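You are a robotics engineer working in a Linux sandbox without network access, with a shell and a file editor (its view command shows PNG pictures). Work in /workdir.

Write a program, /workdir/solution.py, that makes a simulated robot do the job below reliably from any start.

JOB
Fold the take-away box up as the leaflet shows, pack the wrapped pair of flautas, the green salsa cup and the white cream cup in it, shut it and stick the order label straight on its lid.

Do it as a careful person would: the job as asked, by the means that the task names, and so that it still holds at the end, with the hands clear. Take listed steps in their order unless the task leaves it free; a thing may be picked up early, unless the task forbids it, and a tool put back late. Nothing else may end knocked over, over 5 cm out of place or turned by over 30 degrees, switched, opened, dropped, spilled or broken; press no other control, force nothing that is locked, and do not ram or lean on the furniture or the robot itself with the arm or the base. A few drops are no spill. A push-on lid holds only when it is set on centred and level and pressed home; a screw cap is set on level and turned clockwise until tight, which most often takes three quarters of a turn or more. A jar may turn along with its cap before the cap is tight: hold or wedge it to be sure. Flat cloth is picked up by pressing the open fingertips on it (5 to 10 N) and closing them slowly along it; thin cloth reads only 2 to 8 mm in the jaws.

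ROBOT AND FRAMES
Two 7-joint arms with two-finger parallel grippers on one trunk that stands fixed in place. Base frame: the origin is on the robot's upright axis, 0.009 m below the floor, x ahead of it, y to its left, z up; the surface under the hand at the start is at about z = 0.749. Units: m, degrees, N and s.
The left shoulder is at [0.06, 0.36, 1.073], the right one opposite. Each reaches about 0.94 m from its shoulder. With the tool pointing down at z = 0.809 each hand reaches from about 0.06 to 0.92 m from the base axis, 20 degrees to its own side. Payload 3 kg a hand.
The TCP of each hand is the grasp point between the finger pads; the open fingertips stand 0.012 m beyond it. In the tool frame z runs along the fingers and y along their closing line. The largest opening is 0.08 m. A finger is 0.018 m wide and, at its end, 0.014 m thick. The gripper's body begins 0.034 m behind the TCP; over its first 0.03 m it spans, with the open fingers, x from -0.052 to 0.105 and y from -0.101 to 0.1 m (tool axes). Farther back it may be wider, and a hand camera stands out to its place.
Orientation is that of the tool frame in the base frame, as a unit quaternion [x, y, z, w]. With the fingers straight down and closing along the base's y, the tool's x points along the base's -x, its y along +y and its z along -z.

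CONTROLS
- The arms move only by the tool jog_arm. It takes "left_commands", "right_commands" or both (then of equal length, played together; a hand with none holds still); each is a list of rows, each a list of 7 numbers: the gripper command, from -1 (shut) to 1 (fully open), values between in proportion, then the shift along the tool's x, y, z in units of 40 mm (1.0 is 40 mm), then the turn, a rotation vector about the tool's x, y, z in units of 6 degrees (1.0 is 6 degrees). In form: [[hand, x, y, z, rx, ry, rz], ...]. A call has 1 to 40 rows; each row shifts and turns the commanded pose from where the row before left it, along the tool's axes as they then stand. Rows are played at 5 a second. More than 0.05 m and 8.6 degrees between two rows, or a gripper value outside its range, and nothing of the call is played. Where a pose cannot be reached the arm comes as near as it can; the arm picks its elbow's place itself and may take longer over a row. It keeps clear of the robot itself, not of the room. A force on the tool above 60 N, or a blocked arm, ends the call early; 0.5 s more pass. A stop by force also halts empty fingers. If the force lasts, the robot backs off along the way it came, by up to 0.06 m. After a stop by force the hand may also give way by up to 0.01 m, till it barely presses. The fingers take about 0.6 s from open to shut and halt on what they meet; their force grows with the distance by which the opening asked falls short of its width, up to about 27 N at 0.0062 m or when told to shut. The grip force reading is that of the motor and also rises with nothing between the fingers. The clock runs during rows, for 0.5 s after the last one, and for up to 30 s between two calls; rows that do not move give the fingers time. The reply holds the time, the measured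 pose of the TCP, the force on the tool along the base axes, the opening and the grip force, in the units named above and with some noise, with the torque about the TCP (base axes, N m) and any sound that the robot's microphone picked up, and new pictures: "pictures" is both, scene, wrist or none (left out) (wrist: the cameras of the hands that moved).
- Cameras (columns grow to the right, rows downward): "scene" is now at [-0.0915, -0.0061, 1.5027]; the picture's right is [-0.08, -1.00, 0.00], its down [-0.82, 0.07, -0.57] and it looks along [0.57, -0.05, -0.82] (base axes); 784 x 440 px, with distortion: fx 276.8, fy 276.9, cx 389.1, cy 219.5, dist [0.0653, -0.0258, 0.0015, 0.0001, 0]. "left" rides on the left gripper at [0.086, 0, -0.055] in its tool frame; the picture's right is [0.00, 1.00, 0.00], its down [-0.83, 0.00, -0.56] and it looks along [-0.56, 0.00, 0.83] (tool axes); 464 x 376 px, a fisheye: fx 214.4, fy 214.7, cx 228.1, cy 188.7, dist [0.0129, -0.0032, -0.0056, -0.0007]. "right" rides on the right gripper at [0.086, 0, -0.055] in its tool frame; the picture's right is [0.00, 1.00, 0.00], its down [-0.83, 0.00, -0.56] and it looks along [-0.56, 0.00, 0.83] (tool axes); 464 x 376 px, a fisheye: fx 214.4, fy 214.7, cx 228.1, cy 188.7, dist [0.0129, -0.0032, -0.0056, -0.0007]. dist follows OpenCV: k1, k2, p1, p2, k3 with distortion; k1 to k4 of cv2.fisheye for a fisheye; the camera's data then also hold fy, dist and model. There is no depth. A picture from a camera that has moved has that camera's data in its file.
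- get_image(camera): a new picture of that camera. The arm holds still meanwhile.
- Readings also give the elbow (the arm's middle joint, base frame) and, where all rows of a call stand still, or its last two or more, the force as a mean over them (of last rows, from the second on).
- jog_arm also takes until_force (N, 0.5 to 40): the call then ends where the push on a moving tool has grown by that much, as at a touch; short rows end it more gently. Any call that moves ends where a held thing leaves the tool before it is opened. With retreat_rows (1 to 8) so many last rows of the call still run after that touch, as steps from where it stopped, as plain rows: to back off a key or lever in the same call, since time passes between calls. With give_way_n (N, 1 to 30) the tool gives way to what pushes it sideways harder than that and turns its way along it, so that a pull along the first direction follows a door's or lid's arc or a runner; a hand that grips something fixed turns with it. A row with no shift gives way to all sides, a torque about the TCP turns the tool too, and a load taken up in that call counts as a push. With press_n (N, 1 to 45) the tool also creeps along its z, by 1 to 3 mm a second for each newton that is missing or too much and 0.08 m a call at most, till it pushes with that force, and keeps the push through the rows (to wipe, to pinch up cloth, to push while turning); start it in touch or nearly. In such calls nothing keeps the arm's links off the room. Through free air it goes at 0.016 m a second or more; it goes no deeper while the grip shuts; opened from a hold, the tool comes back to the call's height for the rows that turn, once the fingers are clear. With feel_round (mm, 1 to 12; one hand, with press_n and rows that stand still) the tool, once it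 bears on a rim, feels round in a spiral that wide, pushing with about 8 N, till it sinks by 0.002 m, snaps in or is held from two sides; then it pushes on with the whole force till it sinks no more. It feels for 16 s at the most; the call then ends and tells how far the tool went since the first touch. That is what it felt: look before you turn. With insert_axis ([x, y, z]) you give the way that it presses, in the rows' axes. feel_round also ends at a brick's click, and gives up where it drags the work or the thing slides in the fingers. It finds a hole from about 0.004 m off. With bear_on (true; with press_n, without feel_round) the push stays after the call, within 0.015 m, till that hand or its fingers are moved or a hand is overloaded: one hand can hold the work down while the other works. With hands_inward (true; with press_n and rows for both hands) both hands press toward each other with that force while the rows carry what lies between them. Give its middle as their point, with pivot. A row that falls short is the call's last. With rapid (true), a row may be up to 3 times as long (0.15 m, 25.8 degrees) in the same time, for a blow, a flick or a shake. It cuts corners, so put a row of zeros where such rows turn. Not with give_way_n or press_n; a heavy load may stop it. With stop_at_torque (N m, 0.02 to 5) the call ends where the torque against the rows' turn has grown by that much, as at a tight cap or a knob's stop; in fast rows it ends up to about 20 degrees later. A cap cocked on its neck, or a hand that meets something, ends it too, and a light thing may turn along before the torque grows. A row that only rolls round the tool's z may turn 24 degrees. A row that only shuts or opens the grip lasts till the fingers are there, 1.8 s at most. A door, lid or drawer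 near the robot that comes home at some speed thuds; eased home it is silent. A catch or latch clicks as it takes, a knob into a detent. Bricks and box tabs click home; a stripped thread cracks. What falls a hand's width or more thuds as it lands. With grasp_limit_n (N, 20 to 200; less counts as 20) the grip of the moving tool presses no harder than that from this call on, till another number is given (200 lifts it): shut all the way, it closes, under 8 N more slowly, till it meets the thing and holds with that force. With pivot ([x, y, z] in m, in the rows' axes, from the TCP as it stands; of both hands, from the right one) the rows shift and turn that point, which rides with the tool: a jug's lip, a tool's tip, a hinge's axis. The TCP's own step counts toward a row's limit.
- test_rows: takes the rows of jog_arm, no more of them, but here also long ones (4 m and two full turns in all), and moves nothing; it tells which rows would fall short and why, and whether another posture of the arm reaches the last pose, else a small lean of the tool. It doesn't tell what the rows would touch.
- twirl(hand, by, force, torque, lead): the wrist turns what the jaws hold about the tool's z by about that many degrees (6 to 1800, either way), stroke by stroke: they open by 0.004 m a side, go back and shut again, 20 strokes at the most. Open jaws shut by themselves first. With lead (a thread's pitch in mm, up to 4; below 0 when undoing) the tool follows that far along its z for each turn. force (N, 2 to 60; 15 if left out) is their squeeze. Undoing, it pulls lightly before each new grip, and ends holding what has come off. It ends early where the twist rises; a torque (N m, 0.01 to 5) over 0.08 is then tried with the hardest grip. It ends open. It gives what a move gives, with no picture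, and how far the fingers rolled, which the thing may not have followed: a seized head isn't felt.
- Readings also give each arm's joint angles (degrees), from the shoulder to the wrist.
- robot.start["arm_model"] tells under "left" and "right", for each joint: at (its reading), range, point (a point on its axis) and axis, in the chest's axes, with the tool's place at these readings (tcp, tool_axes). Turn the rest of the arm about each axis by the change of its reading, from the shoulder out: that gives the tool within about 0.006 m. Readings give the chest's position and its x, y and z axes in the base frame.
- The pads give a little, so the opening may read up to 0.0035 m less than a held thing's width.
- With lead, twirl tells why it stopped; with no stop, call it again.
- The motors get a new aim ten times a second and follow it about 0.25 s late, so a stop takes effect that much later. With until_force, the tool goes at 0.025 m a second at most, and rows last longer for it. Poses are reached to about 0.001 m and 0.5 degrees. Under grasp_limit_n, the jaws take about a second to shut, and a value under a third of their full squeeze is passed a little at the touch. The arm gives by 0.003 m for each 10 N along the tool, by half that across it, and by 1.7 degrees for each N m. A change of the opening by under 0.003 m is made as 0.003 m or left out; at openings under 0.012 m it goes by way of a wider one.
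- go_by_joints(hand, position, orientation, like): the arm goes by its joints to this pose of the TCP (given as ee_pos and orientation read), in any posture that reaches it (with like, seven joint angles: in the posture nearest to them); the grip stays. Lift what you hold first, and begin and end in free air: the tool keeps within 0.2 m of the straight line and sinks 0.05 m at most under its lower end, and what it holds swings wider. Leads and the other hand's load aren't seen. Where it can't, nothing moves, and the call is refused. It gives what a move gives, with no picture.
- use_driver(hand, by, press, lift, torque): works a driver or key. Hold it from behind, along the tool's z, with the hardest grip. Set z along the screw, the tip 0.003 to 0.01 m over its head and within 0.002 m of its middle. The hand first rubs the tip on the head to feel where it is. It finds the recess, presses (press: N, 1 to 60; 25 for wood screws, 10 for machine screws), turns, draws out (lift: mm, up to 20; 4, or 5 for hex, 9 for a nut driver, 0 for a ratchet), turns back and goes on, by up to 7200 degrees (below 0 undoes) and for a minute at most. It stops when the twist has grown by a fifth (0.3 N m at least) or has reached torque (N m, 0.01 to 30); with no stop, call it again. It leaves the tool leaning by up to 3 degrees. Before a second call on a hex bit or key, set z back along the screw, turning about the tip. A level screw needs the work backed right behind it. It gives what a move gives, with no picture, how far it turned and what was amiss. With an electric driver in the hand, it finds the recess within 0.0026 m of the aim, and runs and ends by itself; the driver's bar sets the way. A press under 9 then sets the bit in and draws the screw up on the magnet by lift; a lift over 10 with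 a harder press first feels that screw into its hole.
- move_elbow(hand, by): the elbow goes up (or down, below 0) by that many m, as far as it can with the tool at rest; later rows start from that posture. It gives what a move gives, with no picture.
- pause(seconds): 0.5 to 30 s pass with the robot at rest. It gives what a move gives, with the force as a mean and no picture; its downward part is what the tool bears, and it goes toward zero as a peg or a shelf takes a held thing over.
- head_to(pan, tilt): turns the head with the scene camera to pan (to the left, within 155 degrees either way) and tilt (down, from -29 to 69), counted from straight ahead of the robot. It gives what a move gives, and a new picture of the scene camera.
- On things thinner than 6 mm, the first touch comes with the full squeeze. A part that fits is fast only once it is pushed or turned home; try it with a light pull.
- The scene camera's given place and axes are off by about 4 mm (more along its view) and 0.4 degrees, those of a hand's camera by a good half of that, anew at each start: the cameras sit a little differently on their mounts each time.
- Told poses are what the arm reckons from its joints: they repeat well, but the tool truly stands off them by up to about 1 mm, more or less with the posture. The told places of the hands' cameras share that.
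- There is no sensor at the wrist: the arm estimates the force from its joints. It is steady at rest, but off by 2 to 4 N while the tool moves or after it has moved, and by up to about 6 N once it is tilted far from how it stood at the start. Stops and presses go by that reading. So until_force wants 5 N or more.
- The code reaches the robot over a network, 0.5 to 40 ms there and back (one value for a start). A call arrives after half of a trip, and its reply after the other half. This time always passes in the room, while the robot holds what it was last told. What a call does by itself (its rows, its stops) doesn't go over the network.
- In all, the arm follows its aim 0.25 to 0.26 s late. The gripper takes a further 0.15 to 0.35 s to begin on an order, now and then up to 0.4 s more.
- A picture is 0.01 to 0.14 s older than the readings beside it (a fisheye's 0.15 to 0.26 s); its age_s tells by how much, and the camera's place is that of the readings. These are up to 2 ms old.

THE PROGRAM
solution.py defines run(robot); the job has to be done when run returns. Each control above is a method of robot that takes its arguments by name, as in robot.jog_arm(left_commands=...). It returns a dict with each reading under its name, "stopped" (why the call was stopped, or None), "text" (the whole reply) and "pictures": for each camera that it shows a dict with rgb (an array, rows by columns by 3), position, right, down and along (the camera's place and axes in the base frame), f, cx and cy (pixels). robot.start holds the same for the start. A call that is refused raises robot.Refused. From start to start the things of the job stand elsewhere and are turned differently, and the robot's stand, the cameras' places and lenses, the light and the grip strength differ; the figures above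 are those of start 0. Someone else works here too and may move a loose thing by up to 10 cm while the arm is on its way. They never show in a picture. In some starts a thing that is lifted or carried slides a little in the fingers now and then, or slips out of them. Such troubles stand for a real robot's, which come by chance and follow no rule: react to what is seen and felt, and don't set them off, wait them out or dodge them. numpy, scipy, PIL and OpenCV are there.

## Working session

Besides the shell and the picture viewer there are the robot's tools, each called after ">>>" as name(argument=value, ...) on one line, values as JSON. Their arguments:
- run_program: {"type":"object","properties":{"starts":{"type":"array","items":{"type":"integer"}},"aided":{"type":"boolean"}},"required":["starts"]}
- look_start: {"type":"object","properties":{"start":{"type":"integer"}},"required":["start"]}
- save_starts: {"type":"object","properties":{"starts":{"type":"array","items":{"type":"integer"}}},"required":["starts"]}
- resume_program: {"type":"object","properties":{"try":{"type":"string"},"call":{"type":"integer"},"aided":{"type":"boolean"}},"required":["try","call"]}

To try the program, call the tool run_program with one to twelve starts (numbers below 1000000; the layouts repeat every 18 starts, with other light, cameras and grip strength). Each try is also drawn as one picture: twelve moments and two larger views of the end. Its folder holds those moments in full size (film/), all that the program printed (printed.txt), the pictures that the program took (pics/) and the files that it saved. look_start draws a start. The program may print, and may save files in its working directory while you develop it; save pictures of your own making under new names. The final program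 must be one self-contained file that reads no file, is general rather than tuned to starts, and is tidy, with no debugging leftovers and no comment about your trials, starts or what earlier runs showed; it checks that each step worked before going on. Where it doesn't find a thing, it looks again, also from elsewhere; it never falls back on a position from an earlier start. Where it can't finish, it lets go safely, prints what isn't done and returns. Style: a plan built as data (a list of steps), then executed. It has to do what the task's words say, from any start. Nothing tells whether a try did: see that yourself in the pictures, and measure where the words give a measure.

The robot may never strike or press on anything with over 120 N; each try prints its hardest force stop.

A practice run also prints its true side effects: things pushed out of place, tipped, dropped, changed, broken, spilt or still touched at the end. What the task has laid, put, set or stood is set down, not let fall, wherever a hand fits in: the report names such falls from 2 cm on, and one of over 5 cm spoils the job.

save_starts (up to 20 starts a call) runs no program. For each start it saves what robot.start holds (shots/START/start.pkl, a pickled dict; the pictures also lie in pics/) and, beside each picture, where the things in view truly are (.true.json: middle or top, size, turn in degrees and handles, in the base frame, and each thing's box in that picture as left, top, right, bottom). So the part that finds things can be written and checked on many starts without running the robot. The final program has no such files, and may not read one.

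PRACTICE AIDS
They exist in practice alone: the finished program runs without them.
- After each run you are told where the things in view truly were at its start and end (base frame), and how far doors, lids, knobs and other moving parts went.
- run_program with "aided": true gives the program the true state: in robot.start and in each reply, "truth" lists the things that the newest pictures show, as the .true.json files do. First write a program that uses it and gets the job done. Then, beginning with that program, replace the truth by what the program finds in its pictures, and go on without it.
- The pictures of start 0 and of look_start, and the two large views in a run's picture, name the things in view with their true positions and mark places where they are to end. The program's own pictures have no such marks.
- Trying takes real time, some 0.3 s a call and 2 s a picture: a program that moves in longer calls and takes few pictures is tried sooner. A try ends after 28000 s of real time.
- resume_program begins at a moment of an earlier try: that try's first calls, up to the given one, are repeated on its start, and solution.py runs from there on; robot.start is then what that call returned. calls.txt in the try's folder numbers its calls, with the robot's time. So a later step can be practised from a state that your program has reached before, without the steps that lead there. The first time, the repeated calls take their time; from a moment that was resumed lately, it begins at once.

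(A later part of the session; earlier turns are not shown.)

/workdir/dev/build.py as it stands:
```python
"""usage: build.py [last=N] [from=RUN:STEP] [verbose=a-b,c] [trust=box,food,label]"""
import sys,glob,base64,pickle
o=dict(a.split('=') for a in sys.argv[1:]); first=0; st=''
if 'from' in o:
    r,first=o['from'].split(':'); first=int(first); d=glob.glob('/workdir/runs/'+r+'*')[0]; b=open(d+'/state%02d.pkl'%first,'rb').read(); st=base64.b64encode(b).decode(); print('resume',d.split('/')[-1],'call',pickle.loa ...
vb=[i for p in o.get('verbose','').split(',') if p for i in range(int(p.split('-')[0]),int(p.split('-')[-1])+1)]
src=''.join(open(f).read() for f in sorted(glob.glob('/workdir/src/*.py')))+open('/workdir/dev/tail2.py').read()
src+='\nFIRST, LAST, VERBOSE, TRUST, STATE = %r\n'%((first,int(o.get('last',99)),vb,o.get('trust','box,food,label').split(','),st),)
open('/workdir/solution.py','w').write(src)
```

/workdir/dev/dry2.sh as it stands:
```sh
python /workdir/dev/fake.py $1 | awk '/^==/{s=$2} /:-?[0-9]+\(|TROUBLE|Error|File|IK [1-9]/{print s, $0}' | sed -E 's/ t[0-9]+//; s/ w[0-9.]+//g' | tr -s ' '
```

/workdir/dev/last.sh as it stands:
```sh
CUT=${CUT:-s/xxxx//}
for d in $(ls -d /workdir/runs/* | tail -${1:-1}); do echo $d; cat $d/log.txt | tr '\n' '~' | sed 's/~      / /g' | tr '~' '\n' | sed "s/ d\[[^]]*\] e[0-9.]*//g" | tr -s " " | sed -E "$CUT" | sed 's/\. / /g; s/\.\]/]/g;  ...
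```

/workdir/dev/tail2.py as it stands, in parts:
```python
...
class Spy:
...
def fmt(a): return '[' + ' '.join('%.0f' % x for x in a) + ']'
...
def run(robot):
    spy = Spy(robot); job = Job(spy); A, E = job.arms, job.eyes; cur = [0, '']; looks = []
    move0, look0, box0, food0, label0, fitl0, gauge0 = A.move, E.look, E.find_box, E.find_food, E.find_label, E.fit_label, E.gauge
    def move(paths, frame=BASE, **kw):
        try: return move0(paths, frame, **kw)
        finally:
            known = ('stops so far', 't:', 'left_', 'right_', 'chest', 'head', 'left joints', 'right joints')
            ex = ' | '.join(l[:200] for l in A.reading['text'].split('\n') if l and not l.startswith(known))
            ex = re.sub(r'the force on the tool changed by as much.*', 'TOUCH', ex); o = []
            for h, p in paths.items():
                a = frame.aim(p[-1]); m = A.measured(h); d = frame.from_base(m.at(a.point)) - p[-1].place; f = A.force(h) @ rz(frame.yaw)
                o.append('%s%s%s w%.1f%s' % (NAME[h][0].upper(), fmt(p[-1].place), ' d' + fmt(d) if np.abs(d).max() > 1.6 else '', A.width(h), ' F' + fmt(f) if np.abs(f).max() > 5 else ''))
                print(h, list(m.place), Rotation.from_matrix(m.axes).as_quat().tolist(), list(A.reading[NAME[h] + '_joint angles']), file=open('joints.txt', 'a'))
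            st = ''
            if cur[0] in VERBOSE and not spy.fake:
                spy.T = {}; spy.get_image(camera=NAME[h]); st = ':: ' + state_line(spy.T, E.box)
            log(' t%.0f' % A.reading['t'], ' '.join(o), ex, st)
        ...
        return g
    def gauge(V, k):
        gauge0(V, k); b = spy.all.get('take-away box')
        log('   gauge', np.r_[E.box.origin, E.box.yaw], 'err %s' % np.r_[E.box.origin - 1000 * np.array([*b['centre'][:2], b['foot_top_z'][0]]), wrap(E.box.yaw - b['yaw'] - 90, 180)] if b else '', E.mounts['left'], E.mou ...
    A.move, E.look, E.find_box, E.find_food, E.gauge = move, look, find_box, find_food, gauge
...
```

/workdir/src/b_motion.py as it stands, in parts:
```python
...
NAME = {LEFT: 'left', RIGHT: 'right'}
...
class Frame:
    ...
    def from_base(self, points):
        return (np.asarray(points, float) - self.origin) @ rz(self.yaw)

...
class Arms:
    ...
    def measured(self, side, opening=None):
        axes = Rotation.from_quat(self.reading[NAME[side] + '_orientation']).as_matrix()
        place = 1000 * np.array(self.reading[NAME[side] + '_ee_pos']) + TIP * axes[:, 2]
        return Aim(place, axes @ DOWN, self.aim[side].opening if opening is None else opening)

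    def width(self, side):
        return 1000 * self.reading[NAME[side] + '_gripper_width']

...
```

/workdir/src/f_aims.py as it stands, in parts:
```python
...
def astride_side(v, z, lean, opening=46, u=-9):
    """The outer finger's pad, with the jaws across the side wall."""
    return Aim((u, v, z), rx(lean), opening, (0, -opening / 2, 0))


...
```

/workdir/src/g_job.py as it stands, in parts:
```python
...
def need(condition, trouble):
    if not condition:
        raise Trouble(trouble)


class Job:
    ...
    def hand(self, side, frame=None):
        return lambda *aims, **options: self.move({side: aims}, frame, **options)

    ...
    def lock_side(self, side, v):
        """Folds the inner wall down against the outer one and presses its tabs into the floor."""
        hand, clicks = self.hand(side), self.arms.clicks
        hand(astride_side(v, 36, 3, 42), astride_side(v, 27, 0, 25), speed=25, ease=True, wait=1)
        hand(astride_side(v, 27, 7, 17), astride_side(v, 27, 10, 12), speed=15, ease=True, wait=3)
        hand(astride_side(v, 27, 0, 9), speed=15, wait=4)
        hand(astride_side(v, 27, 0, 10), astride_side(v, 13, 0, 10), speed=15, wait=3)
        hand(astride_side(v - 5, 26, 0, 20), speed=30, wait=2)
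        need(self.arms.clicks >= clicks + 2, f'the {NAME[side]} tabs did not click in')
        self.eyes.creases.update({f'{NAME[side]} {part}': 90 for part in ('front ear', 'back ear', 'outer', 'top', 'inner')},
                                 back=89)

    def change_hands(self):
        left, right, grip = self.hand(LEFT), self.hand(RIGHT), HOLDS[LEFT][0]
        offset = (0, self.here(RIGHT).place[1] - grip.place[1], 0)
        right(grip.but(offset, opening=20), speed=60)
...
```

```bash
cd /workdir && python - <<'E'
import re
s=open('dev/tail2.py').read()
s=s.replace("    move0, look0, box0,","    if spy.fake: globals()['need'] = lambda *a: None\n    move0, look0, box0,")
s=s.replace("    def gauge(V, k):\n","    def gauge(V, k):\n        if not V: return\n")
open('dev/tail2.py','w').write(s)
E
python dev/build.py; time dev/dry2.sh 14
```

```text
2 R[95 -38 -4] table:-4(rblock) 
2 L[-123 75 1] table:-4(rblock) 
2 L[-76 75 125] table:-4(rblock) 
2 L[-34 75 133] table:-4(rblock) 
2 L[-34 75 133] table:-4(rblock) 
3 L[-62 75 45] R[-40 -215 170] joint:11(r4) 
4 L[-62 76 39] joint:11(r4) 
4 L[-62 80 42] joint:11(r4) 
4 L[-62 80 42] joint:11(r4) 
5 R[-88 -135 90] joint:8(r4) 
5 R[25 -68 33] table:-3(rblock) 
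5 R[25 -135 38] table:0(rblock) 
5 R[-40 -215 170] joint:11(r4) 
6 L[-62 88 68] joint:11(r4) 
7 R[20 -160 42] feeder:19(rwrist) 
7 R[-18 -102 50] table:2(rblock) feeder:-3(rw7) 
7 R[-18 -93 50] table:3(rblock) feeder:13(rw7) 
7 R[-9 -93 46] table:2(rbody) arms:25(block/body) 
8 R[-9 -94 27] arms:26(block/body) 
8 R[-9 -94 27] arms:38(block/body) 
9 L[-62 159 119] joint:11(l4) 
9 R[-20 -95 26] joint:11(l4) 
10 L[25 68 33] table:-3(lblock) 
10 L[25 135 38] table:0(lblock) 
11 L[-5 98 99] arms:14(body/body) 
11 L[-9 100 100] arms:26(body/w5) 
11 L[-9 60 82] arms:23(fB/body) 
12 L[-18 101 50] table:1(lbody) joint:2(l5) IK:-8() 
12 L[-9 100 36] arms:36(body/body) table:3(lbody) joint:5(l5) 
12 R[-20 -95 26] arms:36(body/body) 
12 R[-40 -215 170] arms:39(body/body) joint:11(r4) 
12 L[-9 100 38] joint:11(r4) 
13 L[-9 100 27] joint:11(r4) 
13 L[-9 100 27] joint:11(r4) 
13 L[-9 100 27] joint:11(r4) 
13 L[-9 100 13] joint:11(r4) 
13 L[-9 105 26] joint:11(r4) 
14 L[-9 95 26] joint:11(r4) 
14 L[-12 95 86] joint:11(r4) 
14 L[-40 215 170] joint:11(r4) 
15 L[-40 95 92] joint:11(r4) 
15 L[-40 95 32] joint:11(r4) 
15 L[-40 95 32] joint:11(r4) 
15 R[88 -160 106] feeder:11(rcam) 
15 R[-40 -215 170] joint:12(r4) 
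16 L[-40 95 32] joint:12(r4) 
16 L[-43 95 92] joint:12(r4) 
16 L[-40 215 170] joint:12(r4) 
17 R[-40 -95 92] joint:10(r4) 
17 L[88 160 106] food:15(lcam) 
19 R[-40 -215 170] joint:12(r4) 
20 L[0 0 8] food:10(lfA) 
20 L[0 0 8] food:0(lfA) 
20 L[0 0 105] food:1(lfA) 
21 L[0 0 190] joint:9(l4) 
21 L[0 0 110] joint:7(l4) 
21 L[0 0 40] food:14(lfA) joint:7(l4) 
21 L[0 0 15] food:3(lfA) joint:9(l4) 
21 L[0 0 15] food:0(lfA) joint:10(l4) 
21 L[0 0 105] food:11(lfA) joint:7(l4) 
21 L[-24 -30 105] joint:8(l4) arms:37(body/fA) 
21 L[-24 -30 32] arms:38(body/fA) 
22 L[0 0 110] joint:12(l4) 
22 L[0 0 40] food:14(lfA) joint:12(l4) 
22 L[0 0 15] food:0(lfB) 
22 L[0 0 15] food:0(lfA) 
22 L[0 0 105] food:11(lfA) joint:11(l4) 
24 R[-40 -95 92] joint:10(r4) 
26 L[68 10 150] arms:35(body/w7) 
26 L[68 10 150] arms:39(body/w7) 
26 R[-43 -95 92] arms:33(body/body) 
26 R[-40 -215 170] arms:37(body/body) 
27 R[-53 -56 0] feeder:14(rfB) 
27 R[-48 -26 0] feeder:6(rfB) 
27 R[-48 -26 0] feeder:6(rfB) 
27 R[4 -26 112] feeder:3(rfB) 
28 R[-44 -60 118] table:4(rbody) 
28 R[-44 -60 110] table:-6(rbody) 
28 L[42 -12 95] table:-6(rbody) 
28 L[42 -12 70] table:-6(rbody) 
28 L[42 -12 63] table:-6(rbody) 
28 R[-44 -60 110] arms:35(block/fA) table:-6(rbody) 
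28 R[-44 -95 110] arms:37(block/fA) table:-6(rbody) 
28 R[-40 -215 170] table:8(rbody) 
29 L[9 -40 76] arms:35(body/fA) 
29 L[9 -40 61] arms:37(body/fA) 
29 L[9 -40 76] arms:35(body/fA) 
29 L[-9 -40 76] arms:33(body/fA) 
29 L[-9 -40 61] arms:35(body/fA) 
29 L[-9 -40 76] arms:33(body/fA) 
29 L[-28 -40 76] arms:33(body/fA) 
29 L[-28 -40 60] arms:35(body/fA) 
29 L[-28 -40 76] arms:33(body/fA) 
29 L[-47 -40 76] arms:33(body/fA) 
29 L[-47 -40 60] arms:35(body/fA) 
29 L[-47 -40 76] arms:33(body/fA) 
29 L[-47 -40 90] arms:29(body/fA) 
29 L[-47 -40 76] arms:33(body/fA) 
29 L[-47 -40 60] arms:35(body/fA) 
29 L[-47 -40 76] arms:33(body/fA) 
29 L[-28 -40 76] arms:33(body/fA) 
29 L[-28 -40 60] arms:35(body/fA) 
29 L[-28 -40 76] arms:33(body/fA) 
29 L[-9 -40 76] arms:33(body/fA) 
29 L[-9 -40 61] arms:35(body/fA) 
29 L[-9 -40 76] arms:33(body/fA) 
29 L[9 -40 76] arms:33(body/fA) 
29 L[9 -40 61] arms:37(body/fA) 
29 L[9 -40 76] arms:35(body/fA) 
29 L[28 -40 76] arms:39(body/fA) 
29 L[-35 -40 76] arms:33(body/fA) 
29 L[-35 -40 60] arms:35(body/fA) 
29 L[-35 -40 76] arms:33(body/fA) 
29 L[0 40 150] arms:36(body/fA) 
real	0m13.893s
user	0m13.974s
sys	0m0.099s
```

View /workdir/start0/pics/000_scene.png

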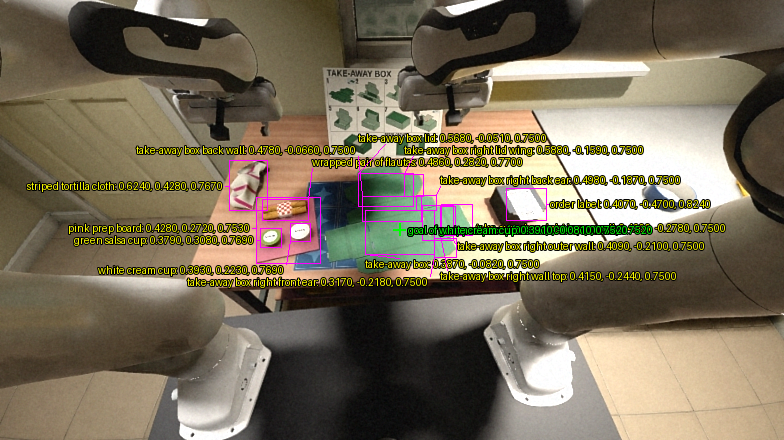

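>>> run_program(starts=[14], aided=true)

```text
start 14: the program ran to its end; ended at 134 s after 80 calls; force stops 0; side effects: order box front is still touched; order box right side is still touched; order box right inner is still touched; order box right roll is still touched; picture: runs/064_start14/film.png
truly, at the start (base frame, m): take-away box middle [0.506, -0.002, 0.741], turned -96.0 degrees; wrapped pair of flautas middle [0.502, 0.328, 0.76], turned -78.0 degrees; take-away box inside top [0.509, -0.003, 0.743], turned -96.0 degrees; green salsa cup middle [0.4, 0.346, 0.76], turned -78.0 degrees; white cream cup middle [0.415, 0.272, 0.76], turned -78.0 degrees; order label middle [0.583, -0.401, 0.815], turned -75.0 degrees; take-away box right wall top middle [0.487, -0.166, 0.741], turned to 0.0 degrees (shut 90.0, open 0.0); take-away box right outer wall middle [0.491, -0.131, 0.741], turned to 0.0 degrees (shut 90.0, open 0.0); take-away box right inner wall middle [0.483, -0.2, 0.741], turned to 0.0 degrees (shut 90.0, open 0.0); take-away box left inner wall middle [0.528, 0.196, 0.741], turned to 0.0 degrees (shut 90.0, open 0.0); pink prep board middle [0.447, 0.317, 0.743], turned -78.0 degrees; take-away box right back ear middle [0.583, -0.134, 0.741], turned to 0.0 degrees (shut 90.0, open 0.0); take-away box left wall top middle [0.524, 0.162, 0.741], turned to 0.0 degrees (shut 90.0, open 0.0); take-away box left outer wall middle [0.52, 0.127, 0.741], turned to 0.0 degrees (shut 90.0, open 0.0); take-away box right front ear middle [0.401, -0.113, 0.741], turned to -0.0 degrees (shut 90.0, open 0.0); take-away box left front ear middle [0.428, 0.13, 0.741], turned to -0.0 degrees (shut 90.0, open 0.0)
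truly, at the end (base frame, m): take-away box middle [0.451, -0.041, 0.743], turned -90.0 degrees; wrapped pair of flautas middle [0.502, 0.328, 0.76], turned -78.0 degrees; take-away box inside top [0.455, -0.041, 0.744], turned -90.0 degrees; green salsa cup middle [0.4, 0.346, 0.76], turned -78.0 degrees; white cream cup middle [0.415, 0.272, 0.76], turned -78.0 degrees; order label middle [0.583, -0.401, 0.815], turned -75.0 degrees; take-away box right inner wall middle [0.451, -0.127, 0.778], turned to 88.2 degrees (shut 90.0, open 0.0); take-away box right outer wall middle [0.451, -0.14, 0.776], turned to 89.2 degrees (shut 90.0, open 0.0); take-away box right front ear middle [0.417, -0.136, 0.775], turned to 89.5 degrees (shut 90.0, open 0.0); take-away box right wall top middle [0.451, -0.136, 0.808], turned to 80.0 degrees (shut 90.0, open 0.0); take-away box left front ear middle [0.388, 0.081, 0.771], turned to -0.2 degrees (shut 90.0, open 0.0); take-away box right back ear middle [0.489, -0.136, 0.777], turned to 89.5 degrees (shut 90.0, open 0.0); take-away box front wall middle [0.389, -0.041, 0.774], turned to 89.2 degrees (shut 90.0, open 0.0); take-away box left outer wall middle [0.45, 0.089, 0.741], turned to 0.9 degrees (shut 90.0, open 0.0); take-away box left wall top middle [0.45, 0.123, 0.741], turned to 1.2 degrees (shut 90.0, open 0.0); take-away box back wall middle [0.516, -0.041, 0.774], turned to 83.6 degrees (shut 90.0, open 0.0)
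truly, parts that move: take-away box right wall top turns from 90 (shut) to 0 (open) degrees: 0 at the start, 0 to 99.1 on the way, 80 at the end; take-away box right outer wall turns from 90 (shut) to 0 (open) degrees: 0 at the start, 0 to 91 on the way, 89.2 at the end; take-away box right inner wall turns from 90 (shut) to 0 (open) degrees: 0 at the start, 0 to 95 on the way, 88.2 at the end; take-away box left inner wall turns from 90 (shut) to 0 (open) degrees: 0 at the start, 0 to 4.2 on the way, 1.3 at the end; take-away box right back ear turns from 90 (shut) to 0 (open) degrees: 0 at the start, 0 to 129.6 on the way, 89.5 at the end; take-away box left wall top turns from 90 (shut) to 0 (open) degrees: 0 at the start, 0 to 5.6 on the way, 1.2 at the end; take-away box left outer wall turns from 90 (shut) to 0 (open) degrees: 0 at the start, 0 to 2.1 on the way, 0.9 at the end; take-away box right front ear turns from 90 (shut) to 0 (open) degrees: -0 at the start, -0 to 139.1 on the way, 89.5 at the end
```

```bash
cd /workdir && cat runs/064_start14/log.txt; cat runs/064_start14/printed.txt | tail; tail -5 runs/064_start14/calls.txt | cut -c1-300
```

```text
== 0 survey the table @0
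   gauge [506.9  -3.5 739.7  -6.5] err [ 0.9 -1.5 -0.3 -0.5] [-1.2  0.2  1.1 -0.   0.1 -0.1] [ 1.2 -0.1 -1.3 -0.1 -0.1  0. ]
 t3 L[-40 190 260] w80.1 R[-40 -190 260] w80.1  
   look 0 left right box[-1 1 1] y1 t0
 t7 L[20 150 170] w80.1 R[20 -150 170] w80.1  
   look 1 left right box[-1 1 1] y1 t0
   gauge [505.8  -2.2 739.4  -6.6] err [-0.2 -0.2 -0.6 -0.6] [ 3.6 -0.5  1.  -0.1 -0.1 -0. ] [ 0.4 -0.3 -2.3 -0.1  0.   0. ]
   label [578 -394 12] err [-4.5  6.7 -3. ]
== 1 slide the flat box to the table edge @8
 t12 L[138 142 130] w0.0 R[138 -142 130] w0.0  
   look 2 left right box[0 0 2] y1 t0
   box [507 -2 -7] moved 1 err [ 0.8  0.1 -0.6] 
 t14 L[138 142 25] w0.0 R[138 -142 25] w0.0  
   look 3 left right box[-1 -0 2] y1 t0
   box [506 -2 -7] moved 1 err [-0.3  0.1 -0.8] 
 t16 L[138 142 7] w0.0 R[138 -142 7] w0.0  
 t18 L[138 142 -10] d[-0 -0 11] w0.0 R[138 -142 -10] d[-1 0 11] w0.0 stopped in row 6 (left hand): TOUCH 
 t19 L[137 141 -1] w0.0 R[137 -141 -1] w0.0  
   gauge [505.8  -2.2 740.   -6.6] err [-0.2 -0.2  0.  -0.6] [ 3.9 -0.1  0.5 -0.1 -0.1 -0. ] [ 0.4 -0.1 -2.9 -0.1  0.   0. ]
 t21 L[134 130 -1] w0.0 R[134 -130 -1] w0.0  
 t23 L[558 97 739] w0.0 R[579 -163 739] w0.0 F[4 1 5]  
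 t25 L[136 138 110] w0.0 R[136 -138 110] w0.0  
   look 4 left right box[-0 2 1] y0 t0
   box [436 -41 5] moved 2 err [ 1.4 -0.5 -0.3] 
== 2 take the front wall @25
 t30 R[95 -38 13] d[0 -0 -2] w79.9 L[-130 75 31] d[-0 3 0] w80.1  
 t31 R[95 -38 -4] d[1 -0 7] w79.9 F[-9 -4 22]  
 t33 L[-123 75 1] d[-2 3 -1] w80.1  
 t36 L[-76 75 125] d[-2 2 0] w80.1  
 t36 L[-34 75 133] d[-2 2 -0] w80.1  
 t38 L[-34 75 133] d[-1 2 -0] w2.9  
 t41 R[155 -238 163] w79.9  
== 3 bend the back and front walls up @32
 t42 L[-76 75 174] w2.9  
 t44 L[-39 75 167] w2.9  
 t50 L[83 75 110] w2.9  
 t52 L[-81 75 162] d[-0 2 -1] w2.9  
 t55 L[-62 75 45] w2.9  
 t57 L[-62 75 45] w2.9 R[-40 -215 170] w79.9  
   look 5 right box[-1 0 2] y0 t1 BW=61
   box [450 -44 -0] moved 1 err [ 1.2 -1.2 -0.3] BW 61/61
== 4 hold the front wall @40
 t60 L[-60 76 39] w8.8  
 t62 L[-62 80 42] w8.4 F[2 -0 6]  
 t63 L[-62 80 42] d[0 1 2] w2.9 F[3 -0 9]  
   look 6 right box[0 1 1] y0 t0 BW=62
   box [450 -43 -0] moved 1 err [ 0.5 -1.2 -0.3] BW 62/62
== 5 fold the right ears @45
 t69 R[-88 -135 90] w0.0  
 t70 R[-88 -135 38] w0.0  
 t72 R[-28 -80 38] w0.0  
 t74 R[108 -165 45] w79.6  
 t74 R[108 -136 36] w79.6  
 t76 R[36 -108 38] w79.6  
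 t78 R[25 -106 38] w49.7  
 t82 R[25 -68 33] w49.7  
 t84 R[25 -135 38] w49.7  
 t87 R[-40 -215 170] w79.6  
   look 7 right box[-1 3 1] y0 t0 BW=69 RFE=77
   box [449 -41 -0] moved 2 err [ 0.5 -1.2 -0.1] BW 69/69 RFE 75/77 RBE 75/nan
== 6 raise the right side @57
 t89 L[-62 86 68] w2.9  
 t91 R[-9 -238 83] w45.8  
 t93 R[-5 -168 125] w45.8  
 t94 R[-5 -168 125] w7.7  
 t96 R[-5 -165 71] w7.7 L[-62 75 37] d[0 1 2] w2.9 F[3 2 8]  
 t99 R[-5 -98 99] w7.7  
 t100 R[-9 -100 100] d[0 1 -2] w45.8  
 t103 R[-9 -60 82] d[2 -3 1] w45.8 F[-0 -10 6]  
 t107 R[0 -180 130] w79.9  
== 7 square the right side @66
 t109 R[20 -160 42] w79.9  
 t111 R[-18 -102 50] w79.9  
 t113 R[-18 -93 50] d[-0 -4 -2] w79.6 F[0 -10 1]  
 t115 R[-18 -93 50] d[-1 -4 -1] w45.3 F[2 -10 2]  
 t121 R[-9 -93 46] d[-0 -2 2] w46.4 F[-2 -11 12]  
== 8 lock the right side @71
 t125 R[-9 -94 27] d[1 -2 3] w24.9 F[-1 -7 10]  
 t127 R[-9 -94 27] d[1 -1 2] w15.4  
 t129 R[-9 -94 27] d[1 1 4] w14.5 F[-2 -5 10]  
 t131 R[-9 -94 13] d[1 0 18] w14.3 F[-13 -13 47]  
 t133 R[-9 -98 26] d[-0 -2 -2] w18.7  
TROUBLE the right tabs did not click in
   look 8 left right box[2 0 3] y0 t1 BW=84 RIW=88 RWT=80
76 131.4 s jog_arm
77 132.9 s jog_arm
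78 133.9 s pause
79 133.9 s get_image
80 134.0 s get_image
```

```bash
cd /workdir && ls runs/064_start14 runs/064_start14/pics | head -80; cat runs/045*/log.txt | tail -40 | cut -c1-220
```

```text
runs/064_start14:
calls.txt
film
film.png
joints.txt
log.txt
look000.pkl
look001.pkl
look002.pkl
look003.pkl
look004.pkl
look005.pkl
look006.pkl
look007.pkl
look008.pkl
pics
printed.txt
solution.py
state00.pkl
state01.pkl
state02.pkl
state03.pkl
state04.pkl
state05.pkl
state06.pkl
state07.pkl
state08.pkl

runs/064_start14/pics:
000_left.json
000_left.png
000_right.json
000_right.png
000_scene.json
000_scene.png
003_left.json
003_left.png
004_right.json
004_right.png
008_left.json
008_left.png
009_right.json
009_right.png
013_left.json
013_left.png
014_right.json
014_right.png
017_left.json
017_left.png
018_right.json
018_right.png
028_left.json
028_left.png
029_right.json
029_right.png
049_right.json
049_right.png
055_right.json
055_right.png
071_right.json
071_right.png
099_left.json
099_left.png
100_right.json
100_right.png
t102 R [ -9. -94.  29.] d[ 0.4 -1.4  1.8] e0.3 w45.3 F[ -1.6 -12.9  17. ] 
t105 R [ -9. -94.  27.] d[ 1.  -0.2  1. ] e0.2 w23.8 F[-2.  -0.3  1.9] 
      box [2. 7. 2.] y1 t0 BW=86 FW=89 RBE=89 RFE=90 RIW=65 ROW=89 RWT=96
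t107 R [ -9. -94.  27.] d[0.5 0.4 0.2] e0.3 w17.2 F[-0.9  2.5 -0.1] 
      box [2. 6. 2.] y0 t0 BW=84 FW=89 RBE=89 RFE=90 RIW=87 ROW=89 RWT=81
t108 R [ -9. -94.  27.] d[ 0.2  1.1 -0. ] e0.7 w14.7 F[-2.8  4.8  1. ] 
      box [1. 5. 2.] y0 t0 BW=83 FW=89 RBE=89 RFE=90 RIW=96 ROW=89 RWT=75
t110 R [ -9. -94.  27.] d[0.7 0.8 2. ] e0.4 w9.2 F[-4.6  2.1  4.5] 
      box [2. 6. 1.] y0 t0 BW^82 FW=89 RBE=90 RFE=90 RIW=109 ROW=90 RWT=71
t112 R [ -9.  -89.5  27. ] d[0.5 0.9 2. ] e0.5 w9.2 F[-4.8  2.   6.2] 
      box [2. 6. 1.] y0 t0 BW^83 FW=89 RBE=90 RFE=90 RIW=109 ROW=90 RWT=71
t115 R [ -9.  -94.5  27. ] d[0.2 1.1 2.2] e0.3 w10.3 F[-2.6  0.   0.8] 
      box [1. 6. 2.] y0 t1 BW=83 FW=89 RBE=90 RFE=90 RIW=109 ROW=90 RWT=69
t116 R [ -9.  -94.5  21. ] d[1.1 0.1 0.6] e0.3 w9.7 F[-2.9  1.6  4.1] 
      box [1. 6. 2.] y0 t0 BW=83 FW=89 RBE=90 RFE=90 RIW=105 ROW=90 RWT=75
t118 R [ -9.  -94.5  18. ] d[1.2 0.3 2.9] e0.3 w9.7 F[-4.5  1.3  6.7] heard: click, click
      box [1. 6. 2.] y0 t0 BW=84 FW=89 RBE=90 RFE=90 RIW=100 ROW=90 RWT=80
t119 R [ -9.  -94.5  15. ] d[1.2 0.3 5.7] e0.5 w9.7 F[-4.1  1.9 13. ] 
      box [1. 6. 2.] y0 t0 BW=88 FW=90 RBE=90 RFE=90 RIW=100 ROW=90 RWT=80
t120 R [ -9. -95.  15.] d[0.9 4.  5.6] e0.5 w9.2 F[-4.6 10.  12.8] 
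      box [1. 4. 2.] y0 t0 BW=88 FW=90 RBE=90 RFE=90 RIW=100 ROW=90 RWT=80
t124 R [  -9. -110.   15.] d[-0.3  5.2  6. ] e0.4 w30.4 F[-1.8  0.6  0.9] 
      box [0. 6. 2.] y0 t0 BW=88 FW=90 RBE=90 RFE=90 RIW=99 ROW=90 RWT=80
```

View /workdir/runs/064_start14/film.png

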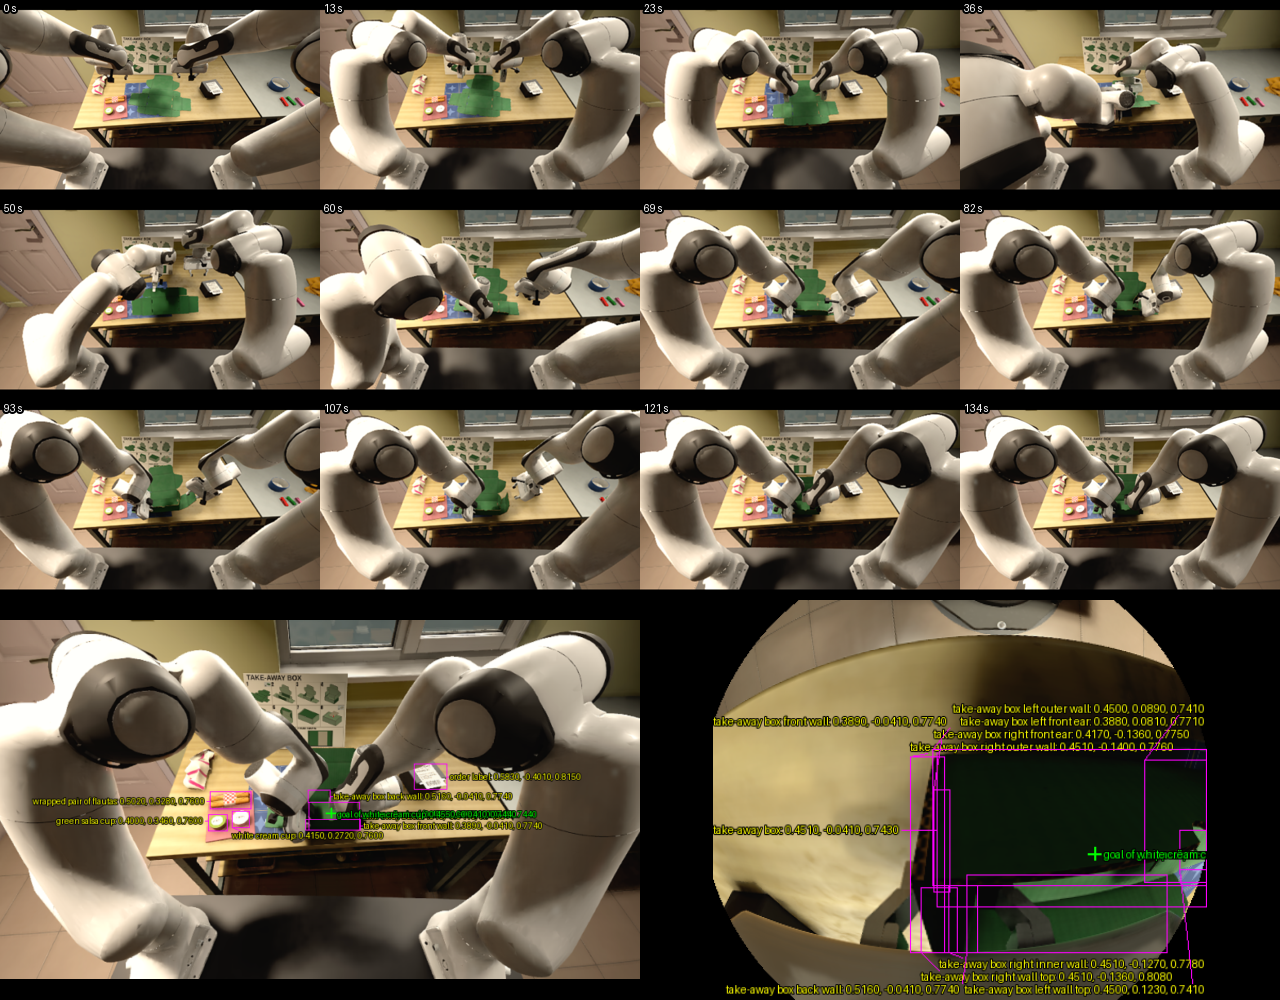

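```bash
cd /workdir && python - <<'E'
s=open('src/g_job.py').read()
old=s[s.index("        hand, clicks = self.hand(side), self.arms.clicks"):s.index("        need(self.arms.clicks >= clicks + 2")]
new='''        hand, clicks = self.hand(side), self.arms.clicks
        hand(astride_side(v, 36, 3, 42), astride_side(v, 27, 0, 25), speed=25, ease=True, wait=1)
        v = -abs(self.eyes.box.from_base(self.arms.measured(side).place)[1]) - self.arms.width(side) / 2
        hand(astride_side(v, 27, 7, 17), speed=15, ease=True, wait=1)
        hand(astride_side(v, 27, 10, 12), speed=15, wait=2)
        hand(astride_side(v, 27, 10, 8.5), speed=15, wait=4)
        hand(astride_side(v, 27, 5, 8.5), speed=15)
        hand(astride_side(v, 27, 0, 8.5), speed=15)
        hand(astride_side(v, 27, 0, 11.6), speed=15, wait=4)
        hand(astride_side(v, 20, 0, 11.6), speed=15)
        hand(astride_side(v, 13, 0, 11.6), speed=15, wait=3)
        hand(astride_side(v - 5, 26, 0, 20), speed=30, wait=2)
'''
s=s.replace(old,new)
open('src/g_job.py','w').write(s)
s=open('dev/tail2.py').read()
s=s.replace("'%s%s%s w%.1f%s' % (NAME[h][0].upper(),","'%s%s%s w%.1f%s%s' % (NAME[h][0].upper(),").replace("A.width(h), ' F' + fmt(f)","A.width(h), ' g%.0f' % A.reading[NAME[h] + '_grasp_force'] if A.reading[NAME[h] + '_grasp_force'] > 2 and A.width(h) > 4 else '', ' F' + fmt(f)")
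open('dev/tail2.py','w').write(s)
E
python dev/build.py from=064:8 verbose=8 last=8
```

```text
resume 064_start14 call 71
```

>>> resume_program(try="064_start14", call=71, aided=true)

```text
start 14: the program ran to its end; ended at 137 s after 24 calls; force stops 0; side effects: order box front is still touched; order box right side is still touched; order box right inner is still touched; picture: runs/065_start14/film.png
truly, at the start (base frame, m): take-away box middle [0.506, -0.002, 0.741], turned -96.0 degrees; wrapped pair of flautas middle [0.502, 0.328, 0.76], turned -78.0 degrees; take-away box inside top [0.509, -0.003, 0.743], turned -96.0 degrees; green salsa cup middle [0.4, 0.346, 0.76], turned -78.0 degrees; white cream cup middle [0.415, 0.272, 0.76], turned -78.0 degrees; order label middle [0.583, -0.401, 0.815], turned -75.0 degrees; take-away box right wall top middle [0.487, -0.166, 0.741], turned to 0.0 degrees (shut 90.0, open 0.0); take-away box right outer wall middle [0.491, -0.131, 0.741], turned to 0.0 degrees (shut 90.0, open 0.0); take-away box right inner wall middle [0.483, -0.2, 0.741], turned to 0.0 degrees (shut 90.0, open 0.0); take-away box left inner wall middle [0.528, 0.196, 0.741], turned to 0.0 degrees (shut 90.0, open 0.0); pink prep board middle [0.447, 0.317, 0.743], turned -78.0 degrees; take-away box right back ear middle [0.583, -0.134, 0.741], turned to 0.0 degrees (shut 90.0, open 0.0); take-away box left wall top middle [0.524, 0.162, 0.741], turned to 0.0 degrees (shut 90.0, open 0.0); take-away box left outer wall middle [0.52, 0.127, 0.741], turned to 0.0 degrees (shut 90.0, open 0.0); take-away box right front ear middle [0.401, -0.113, 0.741], turned to -0.0 degrees (shut 90.0, open 0.0); take-away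 box left front ear middle [0.428, 0.13, 0.741], turned to -0.0 degrees (shut 90.0, open 0.0)
truly, at the end (base frame, m): take-away box middle [0.451, -0.042, 0.742], turned -89.0 degrees; wrapped pair of flautas middle [0.502, 0.328, 0.76], turned -78.0 degrees; take-away box inside top [0.455, -0.042, 0.744], turned -89.0 degrees; green salsa cup middle [0.4, 0.346, 0.76], turned -78.0 degrees; white cream cup middle [0.415, 0.272, 0.76], turned -78.0 degrees; order label middle [0.583, -0.401, 0.815], turned -75.0 degrees; take-away box right inner wall middle [0.452, -0.126, 0.777], turned to 84.1 degrees (shut 90.0, open 0.0); take-away box right outer wall middle [0.453, -0.14, 0.775], turned to 89.5 degrees (shut 90.0, open 0.0); take-away box right front ear middle [0.418, -0.137, 0.774], turned to 89.5 degrees (shut 90.0, open 0.0); take-away box right wall top middle [0.452, -0.136, 0.807], turned to 82.5 degrees (shut 90.0, open 0.0); take-away box left front ear middle [0.388, 0.08, 0.771], turned to -0.2 degrees (shut 90.0, open 0.0); take-away box right back ear middle [0.49, -0.136, 0.776], turned to 89.5 degrees (shut 90.0, open 0.0); take-away box front wall middle [0.389, -0.042, 0.774], turned to 89.1 degrees (shut 90.0, open 0.0); take-away box left outer wall middle [0.45, 0.088, 0.741], turned to 0.7 degrees (shut 90.0, open 0.0); take-away box left wall top middle [0.45, 0.123, 0.741], turned to 1.2 degrees (shut 90.0, open 0.0); take-away box back wall middle [0.516, -0.041, 0.774], turned to 83.9 degrees (shut 90.0, open 0.0)
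truly, parts that move: take-away box right wall top turns from 90 (shut) to 0 (open) degrees: 0 at the start, 0 to 99.4 on the way, 82.5 at the end; take-away box right outer wall turns from 90 (shut) to 0 (open) degrees: 0 at the start, 0 to 91 on the way, 89.5 at the end; take-away box right inner wall turns from 90 (shut) to 0 (open) degrees: 0 at the start, 0 to 90.8 on the way, 84.1 at the end; take-away box left inner wall turns from 90 (shut) to 0 (open) degrees: 0 at the start, 0 to 4.2 on the way, 1.3 at the end; take-away box right back ear turns from 90 (shut) to 0 (open) degrees: 0 at the start, 0 to 129.6 on the way, 89.5 at the end; take-away box left wall top turns from 90 (shut) to 0 (open) degrees: 0 at the start, 0 to 5.6 on the way, 1.2 at the end; take-away box left outer wall turns from 90 (shut) to 0 (open) degrees: 0 at the start, 0 to 2.1 on the way, 0.7 at the end; take-away box right front ear turns from 90 (shut) to 0 (open) degrees: -0 at the start, -0 to 139.1 on the way, 89.5 at the end
```

```bash
cd /workdir && dev/last.sh
```

```text
/workdir/runs/065_start14
== 8 lock the right side @71
 t124 R[-9 -94 27] d[2 -1 5] w23.8 g4 F[0 -8 14] :: box[4 5 1] y1 t0 BW=90 RIW=57 RWT=99
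 t126 R[-9 -94 27] d[1 -1 2] w18.9 g22 F[-1 -10 9] :: box[3 3 1] y1 t0 BW=85 RIW=69 RWT=94
 t127 R[-9 -94 27] d[2 -1 3] w16.1 g51 F[-2 -7 7] :: box[4 3 1] y1 t0 BW=85 RIW=83 RWT=84
 t129 R[-9 -94 27] d[2 0 3] w15.8 g51 F[-2 -3 7] :: box[4 2 1] y1 t0 BW=85 RIW=84 RWT=83
 t130 R[-9 -94 27] d[2 0 4] w15.6 g48 F[-4 -7 10] :: box[4 2 1] y1 t0 BW=83 RIW=84 RWT=83
 t130 R[-9 -94 27] d[2 1 5] w15.4 g48 F[-3 -3 12] :: box[4 2 1] y1 t0 BW=83 RWT=79
 t132 R[-9 -94 27] d[2 -1 5] w15.6 g34 F[-3 -8 12] :: box[4 2 1] y1 t0 BW=83 RWT=78
 t133 R[-9 -94 20] d[2 -1 12] w15.6 g33 F[-8 -12 32] :: box[4 2 1] y1 t0 BW=83 RWT=78
 t135 R[-9 -94 13] d[2 -1 19] w15.4 g34 F[-13 -16 51] :: box[4 2 1] y1 t0 BW=83 RFE=93 RWT=77
 t136 R[-9 -99 26] d[0 -1 -2] w20.0 g3 :: box[2 -1 2] y1 t1 BW=84 RIW=84 RWT=82
TROUBLE the right tabs did not click in
 look 0 left right box[2 -1 2] y1 t1 BW=84 RIW=84 RWT=82
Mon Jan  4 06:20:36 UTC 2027
```

```bash
cd /workdir && python - <<'E'
s=open('src/g_job.py').read()
old=s[s.index("        hand, clicks = self.hand(side), self.arms.clicks"):s.index("        need(self.arms.clicks >= clicks + 2")]
new='''        hand, clicks = self.hand(side), self.arms.clicks
        hand(astride_side(v, 36, 3, 42), astride_side(v, 26, 0, 29), speed=25, ease=True, wait=1)
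        v = -100
        hand(astride_side(v, 25, 0, 25), speed=15, wait=1)
        hand(astride_side(v, 25, 0, 16), speed=15, wait=3)
        hand(astride_side(v, 25, 0, 8.5), speed=15, wait=3)
        hand(astride_side(v, 25, 5, 8.5), speed=15)
        hand(astride_side(v, 25, 10, 8.5), speed=15)
        hand(astride_side(v, 25, 5, 8.5), speed=15)
        hand(astride_side(v, 25, 0, 8.5), speed=15)
        hand(astride_side(v, 25, 0, 11.6), speed=15, wait=4)
        hand(astride_side(v, 20, 0, 11.6), speed=15)
        hand(astride_side(v, 13, 0, 11.6), speed=15, wait=3)
        hand(astride_side(v - 5, 26, 0, 20), speed=30, wait=2)
'''
s=s.replace(old,new)
open('src/g_job.py','w').write(s)
E
python dev/build.py from=064:8 verbose=8,13 last=14
```

```text
resume 064_start14 call 71
```

>>> resume_program(try="064_start14", call=71, aided=true)

```text
start 14: the program ran to its end; ended at 225 s after 88 calls; force stops 0; side effects: none; picture: runs/066_start14/film.png
truly, at the start (base frame, m): take-away box middle [0.506, -0.002, 0.741], turned -96.0 degrees; wrapped pair of flautas middle [0.502, 0.328, 0.76], turned -78.0 degrees; take-away box inside top [0.509, -0.003, 0.743], turned -96.0 degrees; green salsa cup middle [0.4, 0.346, 0.76], turned -78.0 degrees; white cream cup middle [0.415, 0.272, 0.76], turned -78.0 degrees; order label middle [0.583, -0.401, 0.815], turned -75.0 degrees; take-away box right wall top middle [0.487, -0.166, 0.741], turned to 0.0 degrees (shut 90.0, open 0.0); take-away box right outer wall middle [0.491, -0.131, 0.741], turned to 0.0 degrees (shut 90.0, open 0.0); take-away box right inner wall middle [0.483, -0.2, 0.741], turned to 0.0 degrees (shut 90.0, open 0.0); take-away box left inner wall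 middle [0.528, 0.196, 0.741], turned to 0.0 degrees (shut 90.0, open 0.0); pink prep board middle [0.447, 0.317, 0.743], turned -78.0 degrees; take-away box right back ear middle [0.583, -0.134, 0.741], turned to 0.0 degrees (shut 90.0, open 0.0); take-away box left wall top middle [0.524, 0.162, 0.741], turned to 0.0 degrees (shut 90.0, open 0.0); take-away box left outer wall middle [0.52, 0.127, 0.741], turned to 0.0 degrees (shut 90.0, open 0.0); take-away box right front ear middle [0.401, -0.113, 0.741], turned to -0.0 degrees (shut 90.0, open 0.0); take-away box left front ear middle [0.428, 0.13, 0.741], turned to -0.0 degrees (shut 90.0, open 0.0)
truly, at the end (base frame, m): take-away box middle [0.449, -0.042, 0.741], turned -90.0 degrees; wrapped pair of flautas middle [0.502, 0.328, 0.76], turned -78.0 degrees; take-away box inside top [0.453, -0.042, 0.743], turned -90.0 degrees; green salsa cup middle [0.4, 0.346, 0.76], turned -78.0 degrees; white cream cup middle [0.415, 0.272, 0.76], turned -78.0 degrees; order label middle [0.583, -0.401, 0.815], turned -75.0 degrees; take-away box right lid wing middle [0.513, -0.152, 0.865], turned to 0.1 degrees (shut 90.0, open 0.0); take-away box left lid wing middle [0.514, 0.068, 0.865], turned to -1.4 degrees (shut 90.0, open 0.0); take-away box right wall top middle [0.449, -0.137, 0.805], turned to 84.7 degrees (shut 90.0, open 0.0); take-away box left wall top middle [0.449, 0.053, 0.804], turned to 88.4 degrees (shut 90.0, open 0.0); take-away box left front ear middle [0.415, 0.053, 0.772], turned to 89.5 degrees (shut 90.0, open 0.0); take-away box left outer wall middle [0.449, 0.057, 0.773], turned to 89.6 degrees (shut 90.0, open 0.0); take-away box right outer wall middle [0.449, -0.141, 0.773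], turned to 89.6 degrees (shut 90.0, open 0.0); take-away box right inner wall middle [0.449, -0.133, 0.774], turned to 94.6 degrees (shut 90.0, open 0.0); take-away box left inner wall middle [0.449, 0.049, 0.773], turned to 91.0 degrees (shut 90.0, open 0.0); pink prep board middle [0.447, 0.317, 0.743], turned -78.0 degrees
truly, parts that move: take-away box right wall top turns from 90 (shut) to 0 (open) degrees: 0 at the start, 0 to 98.6 on the way, 84.7 at the end; take-away box right outer wall turns from 90 (shut) to 0 (open) degrees: 0 at the start, 0 to 90.4 on the way, 89.6 at the end; take-away box right inner wall turns from 90 (shut) to 0 (open) degrees: 0 at the start, 0 to 116 on the way, 94.6 at the end; take-away box left inner wall turns from 90 (shut) to 0 (open) degrees: 0 at the start, 0 to 108.1 on the way, 91 at the end; take-away box right back ear turns from 90 (shut) to 0 (open) degrees: 0 at the start, 0 to 90 on the way, 89.6 at the end; take-away box left wall top turns from 90 (shut) to 0 (open) degrees: 0 at the start, 0 to 99.4 on the way, 88.4 at the end; take-away box left outer wall turns from 90 (shut) to 0 (open) degrees: 0 at the start, 0 to 90.4 on the way, 89.6 at the end; take-away box right front ear turns from 90 (shut) to 0 (open) degrees: -0 at the start, -0 to 90 on the way, 89.5 at the end
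```

```bash
cd /workdir && dev/last.sh
```

```text
/workdir/runs/066_start14
== 8 lock the right side @71
 t124 R[-9 -94 26] d[2 -4 4] w22.0 g16 F[0 -13 7] :: box[4 5 1] y1 t0 BW=89 RIW=62 RWT=98
 t127 R[-9 -100 25] w26.2 :: box[2 0 1] y0 t0 BW=86 RIW=61 RWT=98
 t129 R[-9 -100 25] w17.6 g21 :: box[2 -1 2] y0 t0 BW=84 RIW=88 RWT=80
 t130 R[-9 -100 25] w9.5 g22 :: box[2 -1 1] y0 t0 BW=83 RIW=105 RWT=75
 t131 R[-9 -100 25] w9.9 g26 F[-1 5 3] :: box[2 -1 1] y0 t0 BW=83 RIW=110 RWT=70
 t132 R[-9 -100 25] w11.2 g29 F[-4 5 4] :: box[2 -2 1] y0 t0 BW=83 RIW=116 RWT=64
 t134 R[-9 -100 25] w10.1 g16 :: box[2 -2 1] y0 t0 BW=83 RIW=109 RWT=71
 t135 R[-9 -100 25] w9.5 g13 :: box[2 -1 1] y0 t0 BW=84 RIW=103 RWT=77
 t136 R[-9 -100 25] w11.9 :: box[1 -1 1] y0 t0 BW=84 RIW=102 RWT=77
 t137 R[-9 -100 20] w11.9 :: box[2 -1 1] y0 t0 BW=84 RIW=100 RWT=80
 t139 R[-9 -100 13] d[1 0 7] w12.3 g4 F[-5 -5 19] heard: click, click :: box[2 -1 1] y0 t0 BW=88 RIW=95 RWT=85
 t140 R[-9 -105 26] w20.5 :: box[1 -1 1] y0 t0 BW=88 RIW=94 RWT=86
== 9 change hands @97
 t141 R[-20 -95 26] w20.5 
 t143 R[-20 -95 26] w9.2 g55 
 t145 L[-62 75 37] d[1 0 2] w49.9 
 t147 L[-62 157 119] w49.9 
 t147 R[-20 -95 26] w9.2 g55 
 look 0 left box[1 -1 1] y0 t0 BW=88 RIW=95 RWT=86
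 box [449 -38 0] moved 3 err [-1 3.7 0 ] L -4/-0
== 10 fold the left ears @105
 t155 L[-88 135 90] w0.0 
 t156 L[-88 135 38] w0.0 
 t158 L[-28 80 38] w0.0 
 t160 L[108 165 45] w79.9 
 t161 L[108 136 36] w79.9 
 t162 L[36 108 38] w79.9 
 t164 L[25 106 38] w49.9 F[5 2 3] 
 t167 L[25 68 33] w49.7 
 t169 L[25 135 38] w49.9 
 t172 L[-40 215 170] w79.9 
 look 1 left box[0 0 1] y0 t0 BW=88 RIW=95 RWT=86
 box [451 -39 -0] moved 3 err [1 2.9 -0.4] BW 88/88 LFE 75/nan LBE 76/nan
== 11 raise the left side @117
 t174 R[-21 -101 27] w9.2 g55 
 t176 L[-9 237 74] w46.0 
 t178 L[-5 165 112] w46.0 
 t180 L[-5 165 112] w8.1 
 t181 L[-5 165 71] w8.1 R[-21 -94 26] w9.5 g55 
 t184 L[-5 98 99] w8.1 
 t185 L[-9 100 100] w46.2 
 t188 L[-9 60 82] w46.0 F[3 4 6] 
 t192 L[0 180 130] w80.1 
== 12 stand the left side @126
 t194 L[-16 160 42] w46.0 
 t197 L[-18 101 50] w46.0 
 t200 L[-9 100 36] w46.2 F[6 2 7] 
 t201 R[-21 -94 26] w36.3 
 t204 R[-40 -215 170] w79.4 
 t205 L[-9 100 38] w46.2 
== 13 lock the left side @132
 t207 L[-9 100 26] w29.3 :: box[-0 -2 1] y0 t0 BW=88 FW=88 LIW=54 LWT=99 RWT=85
 t208 L[-9 100 25] w22.9 g9 :: box[-1 -2 1] y0 t0 BW=88 FW=88 LIW=61 LWT=98 RWT=85
 t210 L[-9 100 25] w17.6 g18 :: box[-1 0 1] y0 t0 BW=88 FW=88 LIW=87 LWT=80 RWT=85
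 t212 L[-9 100 25] w9.2 g21 :: box[-1 0 1] y0 t0 BW=88 FW=88 LIW=108 LWT=72 RWT=85
 t212 L[-9 100 25] w9.2 g21 :: box[-0 -1 9] y0 t5 BW=88 FW=88 LIW=108 LWT=72 RWT=85
 t213 L[-9 100 25] w9.2 g21 :: box[-1 -2 18] y0 t10 BW=88 FW=88 LIW=108 LWT=72 RWT=85
 t214 L[-9 100 25] w9.2 g22 :: box[-1 -1 10] y0 t5 BW=88 FW=88 LIW=108 LWT=73 RWT=85
 t215 L[-9 100 25] w9.2 g21 F[-1 -1 5] :: box[-1 0 1] y0 t0 BW=88 FW=88 LIW=107 LWT=73 RWT=85
 t216 L[-9 100 25] w12.3 :: box[-1 0 1] y0 t0 BW=88 FW=88 LIW=102 LWT=77 RWT=85
 t217 L[-9 100 20] w12.3 heard: click, click :: box[-1 0 1] y0 t0 BW=89 LIW=98 LWT=81 RWT=85
 t219 L[-9 100 13] d[1 -1 6] w13.0 g3 F[-5 3 18] :: box[-1 0 1] y0 t0 BW=89 LIW=92 LWT=88 RWT=85
 t220 L[-9 105 26] w19.8 :: box[-1 0 1] y0 t0 BW=89 LWT=88 RWT=85
== 14 let go @156
 t222 L[-9 95 26] w26.0 
 t223 L[-12 95 86] w26.0 
 t225 L[-40 215 170] w80.1 
END box[-1 0 1] y0 t0 BW=89 LWT=88 RIW=95 RWT=85
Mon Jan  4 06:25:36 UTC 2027
```

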